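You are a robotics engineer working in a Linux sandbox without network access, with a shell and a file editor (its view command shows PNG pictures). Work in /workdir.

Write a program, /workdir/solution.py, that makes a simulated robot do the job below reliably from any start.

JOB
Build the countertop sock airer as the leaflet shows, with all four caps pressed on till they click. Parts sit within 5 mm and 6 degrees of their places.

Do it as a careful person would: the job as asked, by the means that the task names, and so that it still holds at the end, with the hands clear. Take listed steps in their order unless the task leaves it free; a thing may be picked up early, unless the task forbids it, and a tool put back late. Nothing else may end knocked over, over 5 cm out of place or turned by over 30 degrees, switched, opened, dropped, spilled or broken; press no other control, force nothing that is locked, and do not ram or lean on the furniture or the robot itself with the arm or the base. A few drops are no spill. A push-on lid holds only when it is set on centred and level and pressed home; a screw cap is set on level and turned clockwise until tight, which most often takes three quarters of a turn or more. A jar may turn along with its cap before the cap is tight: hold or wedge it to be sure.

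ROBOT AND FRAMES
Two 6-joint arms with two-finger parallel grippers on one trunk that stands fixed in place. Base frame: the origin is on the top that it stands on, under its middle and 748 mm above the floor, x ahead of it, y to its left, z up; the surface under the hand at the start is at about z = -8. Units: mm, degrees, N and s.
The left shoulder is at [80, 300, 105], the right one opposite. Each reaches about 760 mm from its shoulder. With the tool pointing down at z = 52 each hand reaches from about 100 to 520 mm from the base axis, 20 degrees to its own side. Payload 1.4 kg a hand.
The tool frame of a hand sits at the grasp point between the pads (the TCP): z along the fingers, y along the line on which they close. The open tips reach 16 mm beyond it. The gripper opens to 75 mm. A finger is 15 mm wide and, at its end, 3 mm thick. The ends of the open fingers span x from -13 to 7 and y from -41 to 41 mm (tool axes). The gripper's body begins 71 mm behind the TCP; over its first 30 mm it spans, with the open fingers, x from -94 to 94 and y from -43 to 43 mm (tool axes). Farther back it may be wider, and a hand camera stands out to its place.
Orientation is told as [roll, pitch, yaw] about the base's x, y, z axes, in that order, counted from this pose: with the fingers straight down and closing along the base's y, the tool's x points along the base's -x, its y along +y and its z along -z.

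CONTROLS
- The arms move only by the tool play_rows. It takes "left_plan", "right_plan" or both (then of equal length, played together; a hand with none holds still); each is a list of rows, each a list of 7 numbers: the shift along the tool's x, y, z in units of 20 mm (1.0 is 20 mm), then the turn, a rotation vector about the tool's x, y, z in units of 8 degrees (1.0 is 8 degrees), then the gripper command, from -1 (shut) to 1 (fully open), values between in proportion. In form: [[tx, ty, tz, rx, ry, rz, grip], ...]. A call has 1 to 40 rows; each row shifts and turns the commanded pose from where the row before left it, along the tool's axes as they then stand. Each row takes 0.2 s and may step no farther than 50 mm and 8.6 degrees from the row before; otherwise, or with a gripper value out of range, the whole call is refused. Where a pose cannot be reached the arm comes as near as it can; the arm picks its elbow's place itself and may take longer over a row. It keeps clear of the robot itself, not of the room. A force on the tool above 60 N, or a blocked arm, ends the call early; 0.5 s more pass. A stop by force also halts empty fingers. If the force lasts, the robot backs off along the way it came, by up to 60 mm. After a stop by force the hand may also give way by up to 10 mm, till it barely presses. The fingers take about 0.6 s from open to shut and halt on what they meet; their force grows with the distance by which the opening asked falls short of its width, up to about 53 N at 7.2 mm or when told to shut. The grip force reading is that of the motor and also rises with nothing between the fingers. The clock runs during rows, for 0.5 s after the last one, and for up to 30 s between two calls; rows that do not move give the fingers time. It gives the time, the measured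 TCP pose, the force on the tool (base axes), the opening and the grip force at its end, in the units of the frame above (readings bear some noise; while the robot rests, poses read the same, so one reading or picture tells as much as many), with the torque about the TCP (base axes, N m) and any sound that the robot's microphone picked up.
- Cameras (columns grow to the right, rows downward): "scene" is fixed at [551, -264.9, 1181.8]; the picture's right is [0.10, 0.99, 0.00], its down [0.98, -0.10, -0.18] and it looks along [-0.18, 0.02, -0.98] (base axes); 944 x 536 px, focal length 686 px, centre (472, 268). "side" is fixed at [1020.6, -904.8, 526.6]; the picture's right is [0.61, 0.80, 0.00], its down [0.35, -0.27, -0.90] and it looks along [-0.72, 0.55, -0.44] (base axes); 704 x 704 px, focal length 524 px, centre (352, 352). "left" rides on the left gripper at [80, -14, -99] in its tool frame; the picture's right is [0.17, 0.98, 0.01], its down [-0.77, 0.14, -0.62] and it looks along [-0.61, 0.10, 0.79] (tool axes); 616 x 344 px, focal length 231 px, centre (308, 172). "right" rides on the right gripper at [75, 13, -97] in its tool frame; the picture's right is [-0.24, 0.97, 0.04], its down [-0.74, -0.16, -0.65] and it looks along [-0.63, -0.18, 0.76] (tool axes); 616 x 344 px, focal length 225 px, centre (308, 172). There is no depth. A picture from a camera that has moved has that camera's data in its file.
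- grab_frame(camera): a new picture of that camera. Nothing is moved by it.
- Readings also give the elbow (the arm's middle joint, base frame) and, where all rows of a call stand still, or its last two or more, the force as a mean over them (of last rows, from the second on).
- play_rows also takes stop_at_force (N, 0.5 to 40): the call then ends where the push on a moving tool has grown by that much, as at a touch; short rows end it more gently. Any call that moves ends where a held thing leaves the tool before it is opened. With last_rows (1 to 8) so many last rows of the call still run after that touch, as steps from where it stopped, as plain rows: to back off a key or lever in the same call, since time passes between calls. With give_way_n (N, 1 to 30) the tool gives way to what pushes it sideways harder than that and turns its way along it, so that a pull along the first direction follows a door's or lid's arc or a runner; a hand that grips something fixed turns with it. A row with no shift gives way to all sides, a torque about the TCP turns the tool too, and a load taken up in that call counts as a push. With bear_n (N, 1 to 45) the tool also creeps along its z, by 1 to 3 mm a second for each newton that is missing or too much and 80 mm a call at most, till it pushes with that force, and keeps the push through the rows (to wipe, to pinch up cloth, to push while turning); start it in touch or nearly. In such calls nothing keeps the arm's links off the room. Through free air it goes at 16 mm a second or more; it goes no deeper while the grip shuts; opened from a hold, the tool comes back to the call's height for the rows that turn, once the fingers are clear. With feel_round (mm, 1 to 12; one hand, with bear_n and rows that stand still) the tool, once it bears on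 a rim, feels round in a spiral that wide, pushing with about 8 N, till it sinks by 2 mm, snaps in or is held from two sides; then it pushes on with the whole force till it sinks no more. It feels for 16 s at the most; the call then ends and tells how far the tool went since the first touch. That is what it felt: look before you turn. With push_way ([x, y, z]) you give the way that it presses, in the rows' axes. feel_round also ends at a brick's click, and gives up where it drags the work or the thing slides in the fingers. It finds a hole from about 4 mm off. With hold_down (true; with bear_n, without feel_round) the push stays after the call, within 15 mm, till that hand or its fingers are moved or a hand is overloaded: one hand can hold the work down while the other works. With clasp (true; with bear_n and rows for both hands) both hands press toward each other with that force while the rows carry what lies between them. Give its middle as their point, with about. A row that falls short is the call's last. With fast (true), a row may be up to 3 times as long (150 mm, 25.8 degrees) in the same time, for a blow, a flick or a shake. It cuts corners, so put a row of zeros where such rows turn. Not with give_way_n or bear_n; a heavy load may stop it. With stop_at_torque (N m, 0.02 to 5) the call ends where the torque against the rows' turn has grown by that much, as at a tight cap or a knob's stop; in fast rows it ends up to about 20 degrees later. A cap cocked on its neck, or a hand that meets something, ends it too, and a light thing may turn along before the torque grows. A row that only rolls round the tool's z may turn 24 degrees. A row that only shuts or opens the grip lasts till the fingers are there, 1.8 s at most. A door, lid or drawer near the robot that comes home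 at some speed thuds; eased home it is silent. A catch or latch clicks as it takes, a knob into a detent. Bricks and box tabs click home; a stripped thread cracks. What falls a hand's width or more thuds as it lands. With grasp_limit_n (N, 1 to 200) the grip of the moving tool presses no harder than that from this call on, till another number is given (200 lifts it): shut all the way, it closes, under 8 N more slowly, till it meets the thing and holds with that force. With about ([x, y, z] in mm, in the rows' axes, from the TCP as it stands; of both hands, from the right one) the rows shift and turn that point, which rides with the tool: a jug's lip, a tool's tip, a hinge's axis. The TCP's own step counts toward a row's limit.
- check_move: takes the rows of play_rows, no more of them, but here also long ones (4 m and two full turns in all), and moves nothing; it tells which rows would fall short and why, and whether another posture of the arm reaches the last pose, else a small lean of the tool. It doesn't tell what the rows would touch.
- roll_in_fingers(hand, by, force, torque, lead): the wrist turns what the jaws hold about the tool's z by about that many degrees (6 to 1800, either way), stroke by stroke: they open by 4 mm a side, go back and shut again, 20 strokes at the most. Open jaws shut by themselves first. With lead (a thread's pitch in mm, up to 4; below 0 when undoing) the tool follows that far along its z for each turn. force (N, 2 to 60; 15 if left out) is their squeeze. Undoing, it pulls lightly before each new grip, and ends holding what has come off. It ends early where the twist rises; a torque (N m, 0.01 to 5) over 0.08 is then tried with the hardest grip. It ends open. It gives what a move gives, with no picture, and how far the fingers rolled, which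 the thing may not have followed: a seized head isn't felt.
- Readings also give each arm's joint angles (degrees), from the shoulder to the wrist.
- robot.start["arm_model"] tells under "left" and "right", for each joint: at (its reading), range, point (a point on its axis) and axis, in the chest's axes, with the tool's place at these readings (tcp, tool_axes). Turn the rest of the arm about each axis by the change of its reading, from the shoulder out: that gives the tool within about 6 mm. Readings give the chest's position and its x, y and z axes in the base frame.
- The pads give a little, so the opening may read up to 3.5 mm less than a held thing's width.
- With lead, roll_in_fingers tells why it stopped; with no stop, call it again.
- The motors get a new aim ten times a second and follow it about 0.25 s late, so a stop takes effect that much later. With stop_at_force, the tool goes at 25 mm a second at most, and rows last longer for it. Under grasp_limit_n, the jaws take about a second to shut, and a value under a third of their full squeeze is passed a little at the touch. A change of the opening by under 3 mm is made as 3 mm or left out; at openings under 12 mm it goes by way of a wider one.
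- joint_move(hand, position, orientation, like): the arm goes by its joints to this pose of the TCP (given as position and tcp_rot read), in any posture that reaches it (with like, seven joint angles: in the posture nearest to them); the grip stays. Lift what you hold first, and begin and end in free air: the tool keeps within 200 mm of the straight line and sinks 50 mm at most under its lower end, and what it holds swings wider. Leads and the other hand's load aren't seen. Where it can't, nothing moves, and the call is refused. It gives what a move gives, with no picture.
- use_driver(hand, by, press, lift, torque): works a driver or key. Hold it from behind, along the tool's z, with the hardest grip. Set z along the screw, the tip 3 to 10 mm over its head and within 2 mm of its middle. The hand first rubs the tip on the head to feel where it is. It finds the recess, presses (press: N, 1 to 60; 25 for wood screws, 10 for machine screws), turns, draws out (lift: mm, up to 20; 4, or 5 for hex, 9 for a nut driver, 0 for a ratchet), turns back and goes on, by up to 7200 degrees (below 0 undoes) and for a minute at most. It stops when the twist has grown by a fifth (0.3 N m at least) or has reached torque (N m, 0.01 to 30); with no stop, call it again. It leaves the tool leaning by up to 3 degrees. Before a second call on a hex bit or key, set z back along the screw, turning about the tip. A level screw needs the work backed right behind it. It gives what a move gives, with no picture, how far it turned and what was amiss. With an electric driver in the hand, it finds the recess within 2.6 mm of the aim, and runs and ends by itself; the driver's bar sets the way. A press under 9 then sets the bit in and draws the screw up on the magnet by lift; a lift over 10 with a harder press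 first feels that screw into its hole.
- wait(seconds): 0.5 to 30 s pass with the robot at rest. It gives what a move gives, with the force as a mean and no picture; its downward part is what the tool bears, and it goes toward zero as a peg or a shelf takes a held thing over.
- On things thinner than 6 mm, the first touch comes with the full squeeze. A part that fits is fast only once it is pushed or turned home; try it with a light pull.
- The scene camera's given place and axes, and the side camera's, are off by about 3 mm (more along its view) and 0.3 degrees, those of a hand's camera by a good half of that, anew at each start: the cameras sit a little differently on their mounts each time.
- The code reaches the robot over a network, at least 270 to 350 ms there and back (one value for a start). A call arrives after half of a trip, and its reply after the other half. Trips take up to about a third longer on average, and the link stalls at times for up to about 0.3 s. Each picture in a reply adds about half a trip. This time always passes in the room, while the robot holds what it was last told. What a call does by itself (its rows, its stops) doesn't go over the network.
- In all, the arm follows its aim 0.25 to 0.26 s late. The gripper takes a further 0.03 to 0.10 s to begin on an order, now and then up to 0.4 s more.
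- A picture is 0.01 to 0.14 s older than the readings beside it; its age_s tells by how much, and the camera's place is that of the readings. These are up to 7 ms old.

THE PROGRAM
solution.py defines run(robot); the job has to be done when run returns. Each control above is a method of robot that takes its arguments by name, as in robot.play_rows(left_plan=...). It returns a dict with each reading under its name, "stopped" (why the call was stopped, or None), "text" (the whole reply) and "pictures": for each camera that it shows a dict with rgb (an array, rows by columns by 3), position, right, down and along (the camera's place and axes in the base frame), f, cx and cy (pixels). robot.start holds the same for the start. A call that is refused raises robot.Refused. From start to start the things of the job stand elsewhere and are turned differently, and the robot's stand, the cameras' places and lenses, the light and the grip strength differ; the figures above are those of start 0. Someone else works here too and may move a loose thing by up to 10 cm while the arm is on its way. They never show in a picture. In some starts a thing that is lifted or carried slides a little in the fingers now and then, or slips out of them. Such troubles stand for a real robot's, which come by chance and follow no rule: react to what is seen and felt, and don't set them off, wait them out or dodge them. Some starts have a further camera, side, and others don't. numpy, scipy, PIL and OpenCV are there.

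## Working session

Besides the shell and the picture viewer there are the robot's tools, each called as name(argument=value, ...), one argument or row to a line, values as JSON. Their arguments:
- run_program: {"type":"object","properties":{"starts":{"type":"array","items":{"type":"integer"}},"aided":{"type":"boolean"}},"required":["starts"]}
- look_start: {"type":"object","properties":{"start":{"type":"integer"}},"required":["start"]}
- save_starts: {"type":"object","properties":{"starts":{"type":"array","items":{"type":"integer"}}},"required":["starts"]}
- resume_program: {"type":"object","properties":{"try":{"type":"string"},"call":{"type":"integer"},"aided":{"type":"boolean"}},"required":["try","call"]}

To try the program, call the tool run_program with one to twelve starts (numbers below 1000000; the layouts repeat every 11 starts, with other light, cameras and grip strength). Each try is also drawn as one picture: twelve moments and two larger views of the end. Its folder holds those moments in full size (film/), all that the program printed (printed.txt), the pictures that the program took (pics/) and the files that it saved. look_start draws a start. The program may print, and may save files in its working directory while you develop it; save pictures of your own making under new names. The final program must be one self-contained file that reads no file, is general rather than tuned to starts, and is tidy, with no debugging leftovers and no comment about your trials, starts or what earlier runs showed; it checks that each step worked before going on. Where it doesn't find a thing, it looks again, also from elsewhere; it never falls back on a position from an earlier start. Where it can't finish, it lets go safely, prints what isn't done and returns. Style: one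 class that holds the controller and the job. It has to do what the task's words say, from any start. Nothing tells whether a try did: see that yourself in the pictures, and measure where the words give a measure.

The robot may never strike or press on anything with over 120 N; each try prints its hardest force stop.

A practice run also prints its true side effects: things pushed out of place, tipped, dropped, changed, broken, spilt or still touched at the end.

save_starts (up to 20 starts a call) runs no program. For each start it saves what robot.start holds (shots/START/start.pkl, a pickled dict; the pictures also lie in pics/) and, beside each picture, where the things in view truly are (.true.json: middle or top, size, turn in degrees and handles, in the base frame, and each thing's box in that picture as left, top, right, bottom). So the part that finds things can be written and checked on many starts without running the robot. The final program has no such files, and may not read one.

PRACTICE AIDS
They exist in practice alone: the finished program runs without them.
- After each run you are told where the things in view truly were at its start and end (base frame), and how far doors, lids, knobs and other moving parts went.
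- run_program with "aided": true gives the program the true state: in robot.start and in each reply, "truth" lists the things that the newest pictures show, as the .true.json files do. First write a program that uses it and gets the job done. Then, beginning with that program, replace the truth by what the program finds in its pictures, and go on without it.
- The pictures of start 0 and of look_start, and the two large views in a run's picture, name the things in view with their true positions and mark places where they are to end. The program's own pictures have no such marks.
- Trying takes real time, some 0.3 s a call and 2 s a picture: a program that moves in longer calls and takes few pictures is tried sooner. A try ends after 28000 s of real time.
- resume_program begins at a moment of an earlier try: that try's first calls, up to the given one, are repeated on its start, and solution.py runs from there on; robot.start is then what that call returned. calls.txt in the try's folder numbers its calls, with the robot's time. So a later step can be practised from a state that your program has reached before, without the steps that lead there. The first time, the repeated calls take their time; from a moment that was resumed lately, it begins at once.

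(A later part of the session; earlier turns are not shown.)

```bash
cd /workdir && ls && wc -l src/* && cat mk && cat src/00_head* src/10_kit* src/20_pictures*
```

```text
exp
lg
mk
mkexp
ov
pics
rpall
runs
shots
sm
solution.py
src
start0
v
   245 src/00_head.py
   248 src/10_kit.py
   167 src/20_pictures.py
   236 src/30_filter.py
   275 src/35_see.py
   135 src/40_find.py
   187 src/50_move.py
   201 src/60_grasp.py
   195 src/70_place.py
   160 src/80_job.py
     4 src/90_run.py
  2053 total
#!/bin/bash
# mk eN : experiment with probe ; mk : plain solution
cd /workdir
if [ -z "$1" ]; then cat src/*.py > solution.py; else (cat src/[0-8]*.py exp/aid.py exp/probe.py; for f in "$@"; do cat exp/$f.py; done) > solution.py; fi
python -m py_compile solution.py; rm -rf __pycache__
"""Builds the countertop sock airer: posts, notched bars, rails, clamp bars and caps.

One Kalman filter holds the places of all parts together with the errors of the arms and the
cameras. Every picture is matched against solid models of the parts and updates that filter.
Lengths are in mm, angles in degrees, and poses are 4 x 4 matrices.
"""
from functools import cache, lru_cache
from itertools import product
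from types import SimpleNamespace as Record

import cv2
import numpy as np
from numpy.linalg import inv, norm
from scipy.optimize import linear_sum_assignment
from scipy.spatial.transform import Rotation

# ---------------------------------------------------------------------------- geometry

X, Y, Z = np.eye(3)


def shift(x=0.0, y=0.0, z=0.0):
    pose = np.eye(4)
    pose[:3, 3] = x, y, z
    return pose


def turn(axis, angle):
    i, j = {"x": (1, 2), "y": (2, 0), "z": (0, 1)}[axis]
    pose = np.eye(4)
    pose[i, i] = pose[j, j] = np.cos(np.radians(angle))
    pose[j, i] = np.sin(np.radians(angle))
    pose[i, j] = -pose[j, i]
    return pose


def screw(twist):
    """The pose reached by a twist (shift, rotation vector), or a stack of them."""
    twist = np.asarray(twist, float)
    move, spin = twist[..., :3], np.radians(twist[..., 3:6])
    pose = np.zeros(twist.shape[:-1] + (4, 4))
    pose[..., :3, :3] = Rotation.from_rotvec(spin).as_matrix()
    pose[..., :3, 3] = move + np.cross(spin, move) / 2
    pose[..., 3, 3] = 1
    return pose


def rotation_of(pose):
    return Rotation.from_matrix(pose[:3, :3]).as_rotvec(degrees=True)


def twist_of(pose):
    spin = rotation_of(pose)
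    return np.r_[pose[:3, 3] - np.cross(np.radians(spin), pose[:3, 3]) / 2, spin]


def carry(pose, points):
    return np.asarray(points, float) @ pose[:3, :3].T + pose[:3, 3]


def between(start, end, share):
    pose = start @ screw(np.r_[0, 0, 0, share * rotation_of(inv(start) @ end)])
    pose[:3, 3] = start[:3, 3] + share * (end[:3, 3] - start[:3, 3])
    return pose


def heading(vector):
    return np.degrees(np.arctan2(vector[1], vector[0]))


def unit(vectors):
    return vectors / (norm(vectors, axis=-1, keepdims=True) + 1e-12)


def ramp(values, low, high):
    return np.clip((values - low) / (high - low), 0, 1)


# ---------------------------------------------------------------------------- the arms

UPPER_ARM, FOREARM, ELBOW_RISE, WRIST_DROP, TOOL_ASIDE, TOOL_LENGTH = 264, 245, 60, 74, 44, 166.3
TOOL_DOWN = turn("y", 180)
JOINT_LOW = np.array([-148, -88, 2, -88, 2, -118.0])
JOINT_HIGH = np.array([173, 118, 175, 88, 178, 118.0])
JOINT_PLAY, BACKLASH, MOST_TRIM = np.array([0.07, 0.06, 0.06, 0.1, 0.1, 0.1]), 0.15, 8.8
JOINT_GIVE = np.array([0.15, 0.15, 0.15, 3.4, 3.4, 3.4])  # degrees per N m
JOINT_SAG = np.array([0, 0.03, 0.03, 0.35, 0.5, 0.35])  # the same, unseen by the motors
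JOINT_LEVERS = np.array([5, 6, 6, 4, 3, 2])  # about how far the hand goes per degree
FULL_OPENING = 75.0


def arm_root(side):
    """Where the first joint sits; side is 1 for the right arm and -1 for the left."""
    return shift(60, -300 * side, 105)


def link_poses(side, joints):
    """The poses of the six links and of the tool."""
    poses = [arm_root(side) @ turn("z", side * joints[0])]
    for step in (shift(20) @ turn("y", joints[1]),
                 shift(z=UPPER_ARM) @ turn("y", joints[2] - 90),
                 shift(FOREARM, 0, ELBOW_RISE) @ turn("y", joints[3] - 90),
                 shift(z=-WRIST_DROP) @ turn("x", side * (90 - joints[4])),
                 turn("z", -side * joints[5]),
                 shift(-TOOL_ASIDE, 0, -TOOL_LENGTH) @ TOOL_DOWN):
        poses.append(poses[-1] @ step)
    return np.array(poses)


def solve_joints(side, tool):
    """The joint angles for a tool pose or a stack of them. Too far off, the elbow is out of range."""
    wrist = (tool @ [-TOOL_ASIDE, 0, -TOOL_LENGTH, 1] - arm_root(side)[:, 3]).T
    swing, axes = np.arctan2(wrist[1], wrist[0]), (tool @ TOOL_DOWN).T
    ahead = np.cos(swing) * axes[:, 0] + np.sin(swing) * axes[:, 1]
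    aside = np.cos(swing) * axes[:, 1] - np.sin(swing) * axes[:, 0]
    pitch, roll = np.arctan2(ahead[2], axes[2, 2]), np.arctan2(aside[0], aside[1])
    out = np.hypot(wrist[0], wrist[1]) - 20 + WRIST_DROP * np.sin(pitch)
    up = wrist[2] + WRIST_DROP * np.cos(pitch)
    lower = np.hypot(FOREARM, ELBOW_RISE)
    cosine = (out ** 2 + up ** 2 - UPPER_ARM ** 2 - lower ** 2) / (2 * UPPER_ARM * lower)
    bend = np.arccos(np.clip(cosine, -1, 1))
    shoulder = np.arctan2(out, up) - np.arctan2(lower * np.sin(bend), UPPER_ARM + lower * np.cos(bend))
    elbow = bend + np.arctan2(ELBOW_RISE, FOREARM)
    return np.degrees([side * swing, shoulder, elbow, pitch + np.pi - shoulder - elbow,
                       np.arccos(np.clip(-side * aside[2], -1, 1)), -side * roll]).T


def joint_room(joints):
    """Degrees left to the nearest joint end or to the stretched elbow."""
    room = np.minimum(joints - JOINT_LOW, JOINT_HIGH - joints).min(-1)
    return np.minimum(room, (joints[..., 2] - 25) / 2)


def awkwardness(joints):
    """A cost for a twisted wrist, and for an arm that is swung far round or folded back."""
    return (np.abs(joints[..., 4:] - [90, 0]).sum(-1) / 100 + np.maximum(np.abs(joints[..., 0]) - 85, 0) / 12
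            + np.maximum(-joints[..., 1] - 35, 0) / 8)


def joint_axes(side, poses):
    return np.einsum("jab,jb->ja", poses[:6, :3, :3], (side * Z, Y, Y, Y, -side * X, -side * Z))


def gravity_torques(side, poses, weights=(0, 14, 10, 4.6, 4, 7, 0)):
    """Torques (N m) of weights (N) on the links and at the tool; unless given, the arm's own."""
    centres = [(0, 0, 0), (0, 0, 132), (122, 0, 55), (35, 0, -60), (0, 0, -10), (0, 0, -75), (0, 0, 10)]
    places = np.array([carry(pose, centre) for pose, centre in zip(poses, centres)])
    levers = [np.dot(weights[j:], places[j:] - poses[j, :3, 3]) for j in range(6)]
    return (np.cross(levers, -Z) * joint_axes(side, poses)).sum(1) / 1000


@lru_cache(maxsize=32)
def statics(side, *joints):
    """Gravity's torques in a posture, and the joint turns that shift the tool along x, y and z."""
    poses = link_poses(side, joints)
    axes = joint_axes(side, poses)
    motions = np.c_[np.radians(np.cross(axes, poses[6, :3, 3] - poses[:6, :3, 3])), axes]
    return gravity_torques(side, poses), np.linalg.pinv(motions.T)[:, :3]


def corners(xs, ys, zs):
    return np.array(list(product(xs, ys, zs)), float)


def gripper_pieces(opening):
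    """Convex pieces of the fingers and the palm, each as its corners in the tool frame."""
    levels = [(16, -5, 5, 3), (-3, -20, 6, 6), (-38, -55, 6, 18), (-53, -95, 6, 28),
              (-67, -95, 6, 28)]
    pieces = [corners((-95, 6), (-43, 43), (-57, -88))]
    for side in (-1, 1):
        rings = [corners((back, front), (side * opening / 2, side * (opening / 2 + thick)), [z])
                 for z, back, front, thick in levels]
        pieces += [np.vstack(pair) for pair in zip(rings, rings[1:])]
    return pieces


def beads(start, end, radius, gap):
    """Balls (x, y, z, radius) strung along a line."""
    count = int(norm(np.subtract(end, start)) / gap) + 2
    return np.c_[np.linspace(start, end, count), np.full(count, radius)]


def paired(balls):
    return np.vstack([balls, balls * [1, -1, 1, 1]])


LINK_BALLS = {
    1: np.vstack([beads((0, 0, 0), (0, 0, 240), 40, 31), paired(np.array([0, 22, UPPER_ARM, 44]))]),
    2: np.vstack([paired(beads((0, 22, 0), (40, 20, 55), 46, 40)), beads((70, 0, 60), (220, 0, 60), 42, 25),
                  paired(np.array([FOREARM, 20, ELBOW_RISE, 38]))]),
    3: np.vstack([paired(beads((-14, 26, 0), (-14, 26, -32), 28, 20)),
                  paired(beads((15, 20, 0), (70, 6, -45), 34, 25)), beads((35, 0, -74), (80, 0, -74), 38, 20)]),
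    4: beads((0, 0, 15), (0, 0, -70), 34, 15),
}


@cache
def gripper_balls(opening):
    """Balls that cover the gripper; they grow with the distance from the finger tips."""
    balls = [beads((-TOOL_ASIDE, 0, -100), (-TOOL_ASIDE, 0, -140), 30, 15)]
    for piece in gripper_pieces(opening):
        counts = np.ceil(np.ptp(piece, axis=0) / 13).astype(int) + 1
        near, far = (piece[piece[:, 2] == z] for z in np.unique(piece[:, 2]))
        for ring in np.linspace(near, far, counts[2]):
            low, high = ring.min(0), ring.max(0)
            points = corners(*(np.linspace(low[k], high[k], counts[k]) for k in (0, 1)), [low[2]])
            balls.append(np.c_[points, (16 - points[:, 2]) / 40])
    return np.unique(np.vstack(balls), axis=0)


def pack_boxes(boxes, balls=()):
    """Boxes (each a pose and half sizes) and balls as one array whose last axis runs over them."""
    return np.array([np.c_[inv(pose)[:3], half, np.zeros(3)] for pose, half in boxes]
                    + [np.c_[np.eye(3), -ball[:3], np.zeros(3), ball[3] * X] for ball in balls], np.float32).T


def gaps(balls, boxes):
    """The distance from each ball to each of some packed boxes; below zero where they overlap."""
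    beyond = np.abs(np.tensordot(balls[:, :3].astype(np.float32), boxes[:3], 1) + boxes[3]) - boxes[4]
    outside = np.sqrt((np.maximum(beyond, 0) ** 2).sum(1))
    return outside + np.minimum(beyond.max(1), 0) - boxes[5, 0] - balls[:, 3:]


def least_gap(balls, boxes):
    rough = gaps(balls[::7], boxes).min(0)
    return gaps(balls, boxes[..., rough < rough.min() + 110]).min()


def inside(points, boxes):
    """Which points lie in one of some boxes."""
    return gaps(np.pad(points, ((0, 0), (0, 1))), pack_boxes(boxes)).min(1) < 0


def span(xs, ys, zs):
    """The upright box between these limits."""
    return shift(*np.mean([xs, ys, zs], axis=1)), np.ptp([xs, ys, zs], axis=1) / 2


ROBOT_STAND = [span((-55, 55), (-55, 55), (-20, 55)), span((-35, 35), (-40, 40), (0, 115)),
               (shift(z=70) @ turn("y", -16.5) @ shift(z=350), (20, 20, 350)),
               *(span((10, 120), (y - 122, y + 122), (-20, 30)) for y in (-300, 300)),
               *(span((10, 116), (y - 55, y + 55), (0, 145)) for y in (-300, 300))]

PARKED = {"right": np.array([-70, 5, 70, 80, 90, 0.0]), "left": np.array([30, -24, 62, 35, 90, 0.0])}

# ---------------------------------------------------------------------------- the kit
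# Proportions of the kit at size 1; its real size is measured.

SOCKET_X, SOCKET_Y, SOCKET_TOP, SOCKET_FLOOR = 116.7, 143.3, 36.0, 6.6
POST_WIDTH, POST_SHOULDER, POST_LENGTH, PIN_WIDTH = 17.0, 180.0, 220.0, 8.2
BAR_WIDTH, BAR_LENGTH, NOTCHED_HEIGHT, CLAMP_HEIGHT = 21.2, 260.5, 19.1, 11.4
NOTCH_PITCH, NOTCH_WIDTH, NOTCH_FLOOR, NOTCH_BEVEL = 36.0, 13.7, 5.8, 1.5
RAIL_WIDTH, RAIL_LENGTH, RAIL_BODY, RAIL_KNOB = 13.1, 326.0, 313.0, 18.0
CAP_WIDTH, CAP_HEIGHT = 22.0, 15.7
HOLDER_PITCH, RACK_SPAN, RACK_RISE = 53.0, 212.0, 8.9
PIN_COST = 7

ROOM, WHITE, LIT_WHITE, HOLE, WOOD, TEAL, GREY, BROWN = range(8)
LIGHT, WOODEN, TEALISH = range(3)
SQUARE, ROUND, BEVELLED = range(3)


def block(x, y, low, high, length, width, stuff, shape=SQUARE):
    """A solid: its middle, its half sizes, its shape, and what it is made of."""
    return [x, y, (low + high) / 2, length / 2, width / 2, (high - low) / 2, shape, stuff]


def disc(x, low, high, width, stuff):
    return block(x, 0, low, high, width, width, stuff, ROUND)


def base_solids():
    solids = [block(0, 0, 0, SOCKET_FLOOR, 267, 320, WHITE)]
    for side in (-1, 1):
        solids += [block(side * 135.5, 0, 0, 18, 4, 328, WHITE),
                   block(0, side * 162, 0, 18, 275, 4, WHITE)]
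    for x, y in product((-SOCKET_X, SOCKET_X), (-SOCKET_Y, SOCKET_Y)):
        solids += [block(x, y, SOCKET_FLOOR, SOCKET_TOP, 29.6, 29.6, WHITE),
                   block(x, y, SOCKET_TOP, SOCKET_TOP + 0.02, 17.8, 17.8, HOLE)]
    return solids


def bar_holes(height, width):
    return [disc(x, z - 0.02, z + 0.02, width, HOLE)
            for x, z in product((-SOCKET_X, SOCKET_X), (0, height))]


def notched_solids():
    def teeth(gap, low, high, shape):
        walls = [(k - 2.5) * NOTCH_PITCH + side * gap / 2 for k in range(6) for side in (-1, 1)]
        return [block((start + end) / 2, 0, low, high, end - start, BAR_WIDTH, WOOD, shape)
                for start, end in np.reshape([-BAR_LENGTH / 2, *walls, BAR_LENGTH / 2], (-1, 2))]

    mouth = NOTCHED_HEIGHT - NOTCH_BEVEL
    return [block(0, 0, 0, NOTCH_FLOOR, BAR_LENGTH, BAR_WIDTH, WOOD), *bar_holes(NOTCHED_HEIGHT, 9.9),
            *teeth(NOTCH_WIDTH, NOTCH_FLOOR, mouth, BEVELLED),
            *teeth(NOTCH_WIDTH + 2 * NOTCH_BEVEL, mouth, NOTCHED_HEIGHT, SQUARE)]


SOLIDS = {kind: np.array(solids, float) for kind, solids in {
    "base": base_solids(),
    "post": [block(0, 0, 0, POST_SHOULDER, POST_WIDTH, POST_WIDTH, WOOD),
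             disc(0, POST_SHOULDER, 212, PIN_WIDTH, GREY), disc(0, 212, POST_LENGTH, 6.5, GREY)],
    "notched bar": notched_solids(),
    "clamp bar": [block(0, 0, 0, CLAMP_HEIGHT, 260, 20.6, TEAL), *bar_holes(CLAMP_HEIGHT, 10.4)],
    "rail": [disc(0, -RAIL_BODY / 2, RAIL_BODY / 2, RAIL_WIDTH, LIT_WHITE),
             disc(0, RAIL_BODY / 2, RAIL_LENGTH / 2, RAIL_KNOB, GREY),
             disc(0, -RAIL_LENGTH / 2, -RAIL_BODY / 2, RAIL_KNOB, GREY)],
    "cap": [disc(0, 0, 12.5, CAP_WIDTH, TEAL), disc(0, 12.5, CAP_HEIGHT, 15.8, TEAL)],
    "holder": [block(0, 0, 0, 31.5, 4 * HOLDER_PITCH, HOLDER_PITCH, BROWN),
               *(block((k - 1.5) * HOLDER_PITCH, 0, 31.5, 31.52, 19, 19, HOLE) for k in range(4))],
}.items()}


def sized(solids, size):
    return solids * np.r_[np.full(6, size), 1, 1]


def bounds(solids):
    return (solids[:, :3] - solids[:, 3:6]).min(0), (solids[:, :3] + solids[:, 3:6]).max(0)


def cast_rays(solids, eye, rays):
    """For each ray: the distance to the first solid, what that is made of, and its normal."""
    start = (eye - solids[:, :3]) / solids[:, 3:6]
    step = rays[:, None] / solids[:, 3:6] + 1e-12
    first, second = (-1 - start) / step, (1 - start) / step
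    enter, leave = np.minimum(first, second), np.maximum(first, second)
    is_round = solids[:, 6] == ROUND
    a = (step[:, is_round, :2] ** 2).sum(2)
    b = (step[:, is_round, :2] * start[is_round, :2]).sum(2)
    square = b * b - a * ((start[is_round, :2] ** 2).sum(1) - 1)
    root = np.where(square > 0, np.sqrt(np.abs(square)), -1)
    enter[:, is_round, :2] = ((-b - root) / a)[..., None]
    leave[:, is_round, :2] = ((-b + root) / a)[..., None]
    depth = enter.max(2)
< truncated lines 369-400 >
...count, 1))
                shares = np.linspace(-1, 1, count + 2)[1:-1, None]
                edges.append((middle + half * (corner + shares * along), along))
    numbers = np.repeat(np.arange(len(edges)), [len(points) for points, _ in edges])
    return np.vstack([e[0] for e in edges]), np.vstack([e[1] for e in edges]), numbers


@cache
def load_balls(kind):
    """Balls that cover a part while it is carried."""
    low, high = bounds(SOLIDS[kind])
    halves = (high - low) / 2
    radius = np.sort(halves)[1]
    reach = np.eye(3)[halves.argmax()] * (halves.max() - radius)
    return beads(low + halves - reach, low + halves + reach, 1.1 * radius, 10)


def holds(kind, size):
    """Tool poses in a part's frame at which it can be held, each with a cost."""
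    def hold(x, z, tilt):
        return shift(x, 0, z) @ turn("y", -tilt) @ TOOL_DOWN

    def by_the_tips(x, z, tilt):
        lowest = carry(hold(0, 0, tilt), [[-5, 0, 16], [5, 0, 16]])[:, 2].min()
        return hold(x - 10 * np.sin(np.radians(tilt)), z - lowest, tilt)

    if kind == "post":
        for tilt in range(20, 76, 5):
            above = min((48 - 4 * np.sin(np.radians(tilt))) / np.cos(np.radians(tilt)), 85)
            for back in (2, 12):
                yield hold(0, POST_LENGTH * size - above, tilt) @ shift(z=-back), abs(tilt - 55) / 10 + back / 4
        for side, lower, tilt in product((1, -1), (0, 25, 50, 75), range(55, 91, 7)):
            yield hold(0, POST_LENGTH * size - 85 - lower, side * tilt) @ shift(z=-12), lower / 40 + tilt / 11
        for angle, tilt in product((22, 45, 68), range(35, 76, 10)):
            yield turn("z", angle) @ hold(0, POST_SHOULDER * size + 18, tilt), abs(tilt - 55) / 10 + PIN_COST
    elif kind == "cap":
        for tilt in range(0, 57, 4):
            yield by_the_tips(0, 2.5, tilt), tilt / 8
    elif kind == "rail":
        for x, tilt, below in product(range(-100, 101, 20), range(-40, 41, 10), (8, 5)):
            yield turn("y", -90) @ by_the_tips(x, -below, tilt), abs(x) / 15 + abs(tilt) / 10 + 8 - below
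    else:
        for x, tilt in product(range(-95, 105, 15), range(8, 45, 4)):
            yield by_the_tips(x, 2, tilt), abs(x + 35) / 15 + max(abs(x) - 55, 0) / 8 + tilt / 10


def symmetries(kind):
    """The turns in a part's own frame that leave it as it was."""
    step = {"post": 90, "cap": 15, "rail": 6}.get(kind, 180)
    return np.array([turn("z", angle) @ turn("x", flip) for angle in range(0, 360, step)
                     for flip in ((0, 180) if kind == "rail" else (0,))])


# Per kind: its width in the grip, the gap wanted round the hand, how deep it sinks into its seat,
# the height below which it can't catch any more, the points on it that have to meet the parts
# below, and how freely it sits when built in.
PIN_LENGTH = POST_LENGTH - POST_SHOULDER
HOLES, MIDDLE = np.outer([-1, 1], SOCKET_X * X), np.zeros((1, 3))
TRAITS = {
    "post": Record(width=POST_WIDTH, gap=6, depth=SOCKET_TOP - SOCKET_FLOOR, engaged=19,
                   guides=MIDDLE, play=(0.35, 0.35, 0.1, 0.3, 0.3, 1)),
    "notched bar": Record(width=BAR_WIDTH, gap=1.8, depth=PIN_LENGTH, engaged=25,
                          guides=HOLES, play=(1.2, 1.2, 0.1, 0.4, 0.05, 0.4)),
    "rail": Record(width=RAIL_WIDTH, gap=3, depth=NOTCHED_HEIGHT - NOTCH_FLOOR, engaged=5,
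                   guides=np.outer([-1, 1], SOCKET_Y * Z), play=(1, 1, 1.5, 0.3, 0.3, 0)),
    "clamp bar": Record(width=BAR_WIDTH, gap=1.8, depth=PIN_LENGTH - NOTCHED_HEIGHT, engaged=7,
                        guides=HOLES, play=(0.5, 0.8, 0.8, 0.3, 0.4, 0.4)),
    "cap": Record(width=CAP_WIDTH, gap=2, depth=PIN_LENGTH - NOTCHED_HEIGHT - CLAMP_HEIGHT, engaged=4.8,
                  guides=MIDDLE, play=(0.5, 0.5, 0.7, 0.5, 0.5, 0)),
}
BACK_OFF, LIFT, HOVER, PRESS_ROOM = 40, 44, 10, 12
NOWHERE = shift(-2000, 0, 5000)


def changed(record, **fields):
    return Record(**vars(record) | fields)


def lying(kind, feature, length, width, level, doubts, **more):
    """How a loose part shows from above, and how freely it lies."""
    return changed(Record(kind=kind, feature=feature, length=length, width=width, level=level, doubts=doubts,
                          pose=np.eye(4), floor=0, flank=6, contrast=0.7, least_score=0.7, decoys=0), **more)


FLAT, PROPPED = (1.5, 1.5, 0, 0, 0, 0.7), (1.5, 1.5, 1.5, 0.7, 0.7, 0.7)
LIES = {lie.kind: lie for lie in (
    lying("base", LIGHT, 100, 100, SOCKET_TOP, (1.2, 1.2, 0, 0, 0, 0.4), least_score=0.45),
    lying("holder", WOODEN, 4 * HOLDER_PITCH, HOLDER_PITCH, 22, (2, 2, 0, 0, 0, 1.2), least_score=0.3),
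    lying("notched bar", WOODEN, BAR_LENGTH, BAR_WIDTH, 11, FLAT),
    lying("post", WOODEN, POST_SHOULDER, POST_WIDTH, 10, (0, 1.5, 1.5, 0.7, 0, 0),
          pose=shift(-POST_SHOULDER / 2, 0, POST_WIDTH / 2) @ turn("y", 90)),
    lying("clamp bar", TEALISH, BAR_LENGTH, BAR_WIDTH, 7, FLAT),
    lying("rail", LIGHT, RAIL_BODY, RAIL_WIDTH, 9, (-1.2, 1.5, 2, 0.7, -0.25, 0),
          pose=shift(z=RAIL_KNOB / 2) @ turn("y", 90), floor=RACK_RISE, contrast=0.25),
    lying("cap", TEALISH, CAP_WIDTH, CAP_WIDTH, 9, (1.5, 1.5, 0, 0, 0, 0)))}
FAINT_RAIL = changed(LIES["rail"], flank=1.5, contrast=0.08)

# After a slip, a rail may lie on the white base, a post may stand, and long parts may lie on top of the frame.
STRAYED = [changed(FAINT_RAIL, floor=0) if lie.kind == "rail" else lie for lie in LIES.values()]
STRAYED += [changed(lie, floor=SOCKET_FLOOR + POST_SHOULDER) for lie in STRAYED if lie.length >= BAR_LENGTH]
STRAYED += [lying("post", WOODEN, POST_WIDTH, POST_WIDTH, 0, (1.5, 1.5, 0, 0, 0, 10))]

# Parts that a piece of a larger thing can be mistaken for, till that is found.
LOOKS_LIKE = {"post": ("holder", "notched bar"), "cap": ("clamp bar",)}


def leaflet_steps():
    """For each step of the leaflet, the seats to be filled, in the base's frame."""
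    def seats(kind, xs, ys, z, below, turned=np.eye(4)):
        def nearest(point):
            return min(below, key=lambda seat: norm(seat.place - point))

        return [Record(kind=kind, place=place, turn=turned, part=None,
                       rests_on=[nearest(place + point) for point in carry(turned, TRAITS[kind].guides)])
                for place in corners(xs, ys, [z])]

    xs, ys, shoulder = (SOCKET_X, -SOCKET_X), (-SOCKET_Y, SOCKET_Y), SOCKET_FLOOR + POST_SHOULDER
    base = [Record(kind="base", place=np.zeros(3), turn=np.eye(4), part=None, rests_on=[])]
    posts = seats("post", xs, ys, SOCKET_FLOOR, base)
    bars = seats("notched bar", [0], ys, shoulder, posts)
    return [base, posts, bars,
            seats("rail", (2.5 - np.arange(6)) * NOTCH_PITCH, [0],
                  shoulder + NOTCH_FLOOR + RAIL_WIDTH / 2, bars, turn("z", 90) @ turn("y", 90)),
            seats("clamp bar", [0], ys, shoulder + NOTCHED_HEIGHT, posts),
            seats("cap", xs[::-1], ys, shoulder + NOTCHED_HEIGHT + CLAMP_HEIGHT, posts)]

# ---------------------------------------------------------------------------- pictures

FAR, HAND_CAMERA_RANGE, ENOUGH_SUPPORT = 1e5, 450, 0.45


def camera_pose(picture):
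    left, _, right = np.linalg.svd(np.c_[picture["right"], picture["down"], picture["along"]])
    pose = shift(*picture["position"])
    pose[:3, :3] = left @ right
    return pose


def project(view, points):
    """The pixels of points that are given in the camera's frame."""
    return points[..., :2] / np.maximum(points[..., 2:], 1) * view.focal + view.centre


def sample(image, pixels):
    flat = pixels.reshape(-1, 2).astype(np.float32)
    padded = np.pad(flat, ((0, -len(flat) % 1024), (0, 0))).reshape(-1, 1024, 2)
    values = cv2.remap(image, padded, None, cv2.INTER_LINEAR, borderMode=cv2.BORDER_REPLICATE)
    return values.reshape(-1, *image.shape[2:])[:len(flat)].reshape(pixels.shape[:-1] + image.shape[2:])


def depth_map(view, patches):
    """Per pixel, the depth of the nearest of some convex patches, given in the camera's frame."""
    depth = np.full(view.rgb.shape[:2], FAR, np.float32)
    for patch in sorted(patches, key=lambda points: -points[:, 2].min()):
        if patch[:, 2].min() > 10:
            hull = cv2.convexHull(project(view, patch).round().astype(np.int32))
            cv2.fillConvexPoly(depth, hull, float(patch[:, 2].min()))
    return depth


def colour_features(rgb, white):
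    """Per pixel: the log of the brightness, and how much it looks like wood and like teal."""
    red, green, blue = cv2.split(cv2.GaussianBlur(rgb, (0, 0), 0.6) / np.float32(white))
    total = red + green + blue + 25
    return cv2.merge([np.log(3 * blue + 25), ramp((red - blue) / total, 0.06, 0.17),
                      ramp((green - red) / total, 0.04, 0.18)])


def edge_contrasts(before, after):
    """For edges between two stuffs: weights on the features whose rise marks such an edge.

    A last column tells whether any change of the brightness will do as well.
    """
    def rise(stuff):
        return (after == stuff) * 1.0 - (before == stuff)

    weights = np.zeros((len(before), 4))
    weights[:, LIGHT] = 5 * rise(LIT_WHITE)
    weights[:, 3] = (rise(LIT_WHITE) == 0) | (rise(ROOM) != 0)
    for stuff, feature, weight in ((HOLE, LIGHT, -2.5), (WOOD, WOODEN, 1.8), (BROWN, WOODEN, 2.2),
                                   (TEAL, TEALISH, 1.8)):
        meets = rise(stuff) != 0
        weights[meets] = weight * rise(stuff)[meets, None] * np.eye(4)[feature]
    weights[(rise(HOLE) != 0) & (weights[:, LIGHT] == 0), 3] = 1
    weights[rise(WOOD) * rise(BROWN) != 0] = 0, 0, 0, 1
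    return weights


def edge_evidence(rises, contrasts):
    """How well the features' rises across edges agree with what is expected there, up to 1."""
    marked = np.clip((rises * contrasts[..., :3]).sum(-1), -0.5, 1)
    plain = np.minimum(np.abs(rises[..., LIGHT]) * 3, 0.5)
    return np.where(contrasts[..., 3], np.maximum(marked, plain), marked)


def find_edges(view, outline, pixels, reach):
    """Across each outline point: how far off the fitting edge is, and its signed strength."""
    span = np.ceil(2 * reach) + 2
    steps = np.arange(-span, span + 0.1, 0.5)
    line = pixels[:, None] + outline.normals[:, None] * steps[:, None]
    aside = outline.normals[:, None, ::-1] * [1.2, -1.2]
    colours, features = (sum(sample(image, line + k * aside) for k in (-1, 0, 1)) / 3
                         for image in (view.rgb, view.features))
    slope = (colours[:, 5:-1] - colours[:, 1:-5]) / 4 + (colours[:, 4:-2] - colours[:, 2:-4]) / 2
    strength = norm(slope, axis=2) / np.sqrt(3)
    evidence = edge_evidence(features[:, 6:] - features[:, :-6], outline.contrasts[:, None])
    steps = steps[3:-3]
    inner = strength[:, 1:-1]
    peaks = ((inner > strength[:, 2:]) & (inner >= strength[:, :-2]) & (inner > 2.5)
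             & (evidence[:, 1:-1] > 0.12))
    merit = peaks * (evidence * strength ** 0.3 * np.exp(-0.5 * (steps / reach) ** 2))[:, 1:-1]
    rows, best = np.arange(len(pixels)), merit.argmax(1) + 1
    low, top, high = (strength[rows, best + k] for k in (-1, 0, 1))
    offsets = steps[best] + 0.25 * np.clip((low - high) / np.minimum(low - 2 * top + high, -1e-6), -1, 1)
    return offsets, top * np.sign(slope[rows, best].sum(1)) * peaks.any(1)


def support_of(outline, found):
    """The share of an outline that was found. Its few cross edges count as much as the long ones."""
    weights = np.where(outline.contrasts[:, :3].any(1), 1, 0.3)
    ways = np.abs(outline.normals @ np.linalg.svd(outline.normals, full_matrices=False)[2].T).argmax(1)
    overall = weights @ found / weights.sum()
    shares = (np.bincount(ways, weights * found, 2) + 2 * overall) / (np.bincount(ways, weights, 2) + 2)
    return np.sqrt(shares.prod())


def weight_of_evidence(match):
    """The outline points that were found less those that weren't. A part's ends tell the most."""
    weights = np.square(match.outline.points - match.outline.points.mean(0)).sum(1)
    return (2 * match.found - 1) @ weights / weights.mean()


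# ---------------------------------------------------------------------------- maps of the table

CELL = 3
TABLE_GRID = np.mgrid[-90:660:CELL, -990:480:CELL, :1].reshape(3, -1, 1470 // CELL).transpose(1, 2, 0)
WITHIN_REACH = np.min([norm(TABLE_GRID - arm_root(side)[:3, 3], axis=2) for side in (1, -1)], 0) < 660


def shifted(plane, offset):
    """A map of the table as it is found at an offset (mm) from each place."""
    move = np.float32([[1, 0, -offset[1] / CELL], [0, 1, -offset[0] / CELL]])
    return cv2.warpAffine(plane, move, plane.shape[::-1], borderMode=cv2.BORDER_REPLICATE)


def mean_at(plane, offsets):
    return sum(shifted(plane, offset) for offset in offsets) / max(len(offsets), 1)


def compass(count):
    return np.array([turn("z", 360 * k / count)[:3, 0] for k in range(count)])


def likeness_maps(lie, map_at, size, posts):
    """For each way a part could be turned, a map of how much the table looks like it.

    map_at gives the part's feature at a height, and where that shows. posts are the places
    along the holder at which it has a post.
    """
    def stands_out(way, inner, outer):
        return np.minimum(*(shifted(plane, inner * side) - shifted(footprint, outer * side) for side in (way, -way)))

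    def upright():
        return np.min([level * seen for level, seen in map(map_at, range(50, 176, 25))], 0)

    plane, shown = map_at(lie.level)
    footprint = np.min([map_at(lie.level + rise)[0] for rise in (-8, 0, 8)], axis=0)
    if lie.kind == "base":
        holes = np.min([shifted(plane, 11 * way) - shifted(plane, 2 * way) for way in compass(8)], axis=0)
        holes = cv2.dilate(ramp(holes, 0, 0.5) * shown, np.ones((3, 3)))
        for angle, size in product(np.arange(-30, 31, 1.5), np.arange(0.82, 1.1, 0.02)):
            sockets = carry(turn("z", angle), corners((-SOCKET_X, SOCKET_X), (-SOCKET_Y, SOCKET_Y), [0]))
            yield angle, mean_at(holes, sockets * size)
    elif lie.kind == "holder":
        standing = upright()
        body, beside = (corners(range(-100, 101, 25), (-y, y), [0]) * size for y in (17, 38))
        for angle in range(0, 360, 3):
            turned = turn("z", angle)
            yield angle, (mean_at(plane * shown, carry(turned, body)) * mean_at(standing, carry(turned, posts))
                          - mean_at(plane, carry(turned, beside)) * 0.7)
    elif lie.kind == "cap":
        yield 0, ramp(np.mean([stands_out(way, 5, 17) for way in compass(12)], 0), 0, 1) * shown
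    elif lie.length == lie.width:
        yield 0, cv2.blur(upright(), (3, 3))
    else:
        for angle in range(-90, 90, 3):
            along, across, _ = turn("z", angle)[:3, :3].T
            ridge = stands_out(across, lie.width * size / 2 - 6, lie.width * size / 2 + lie.flank)
            ridge = ramp(ridge, 0, lie.contrast) * shown
            end = along * lie.length * size / 2
            yield angle, (mean_at(ridge, np.linspace(-0.97 * end, 0.97 * end, 20))
                          - mean_at(ridge, np.outer([-1, 1], end + 8 * along)) / 4)
```

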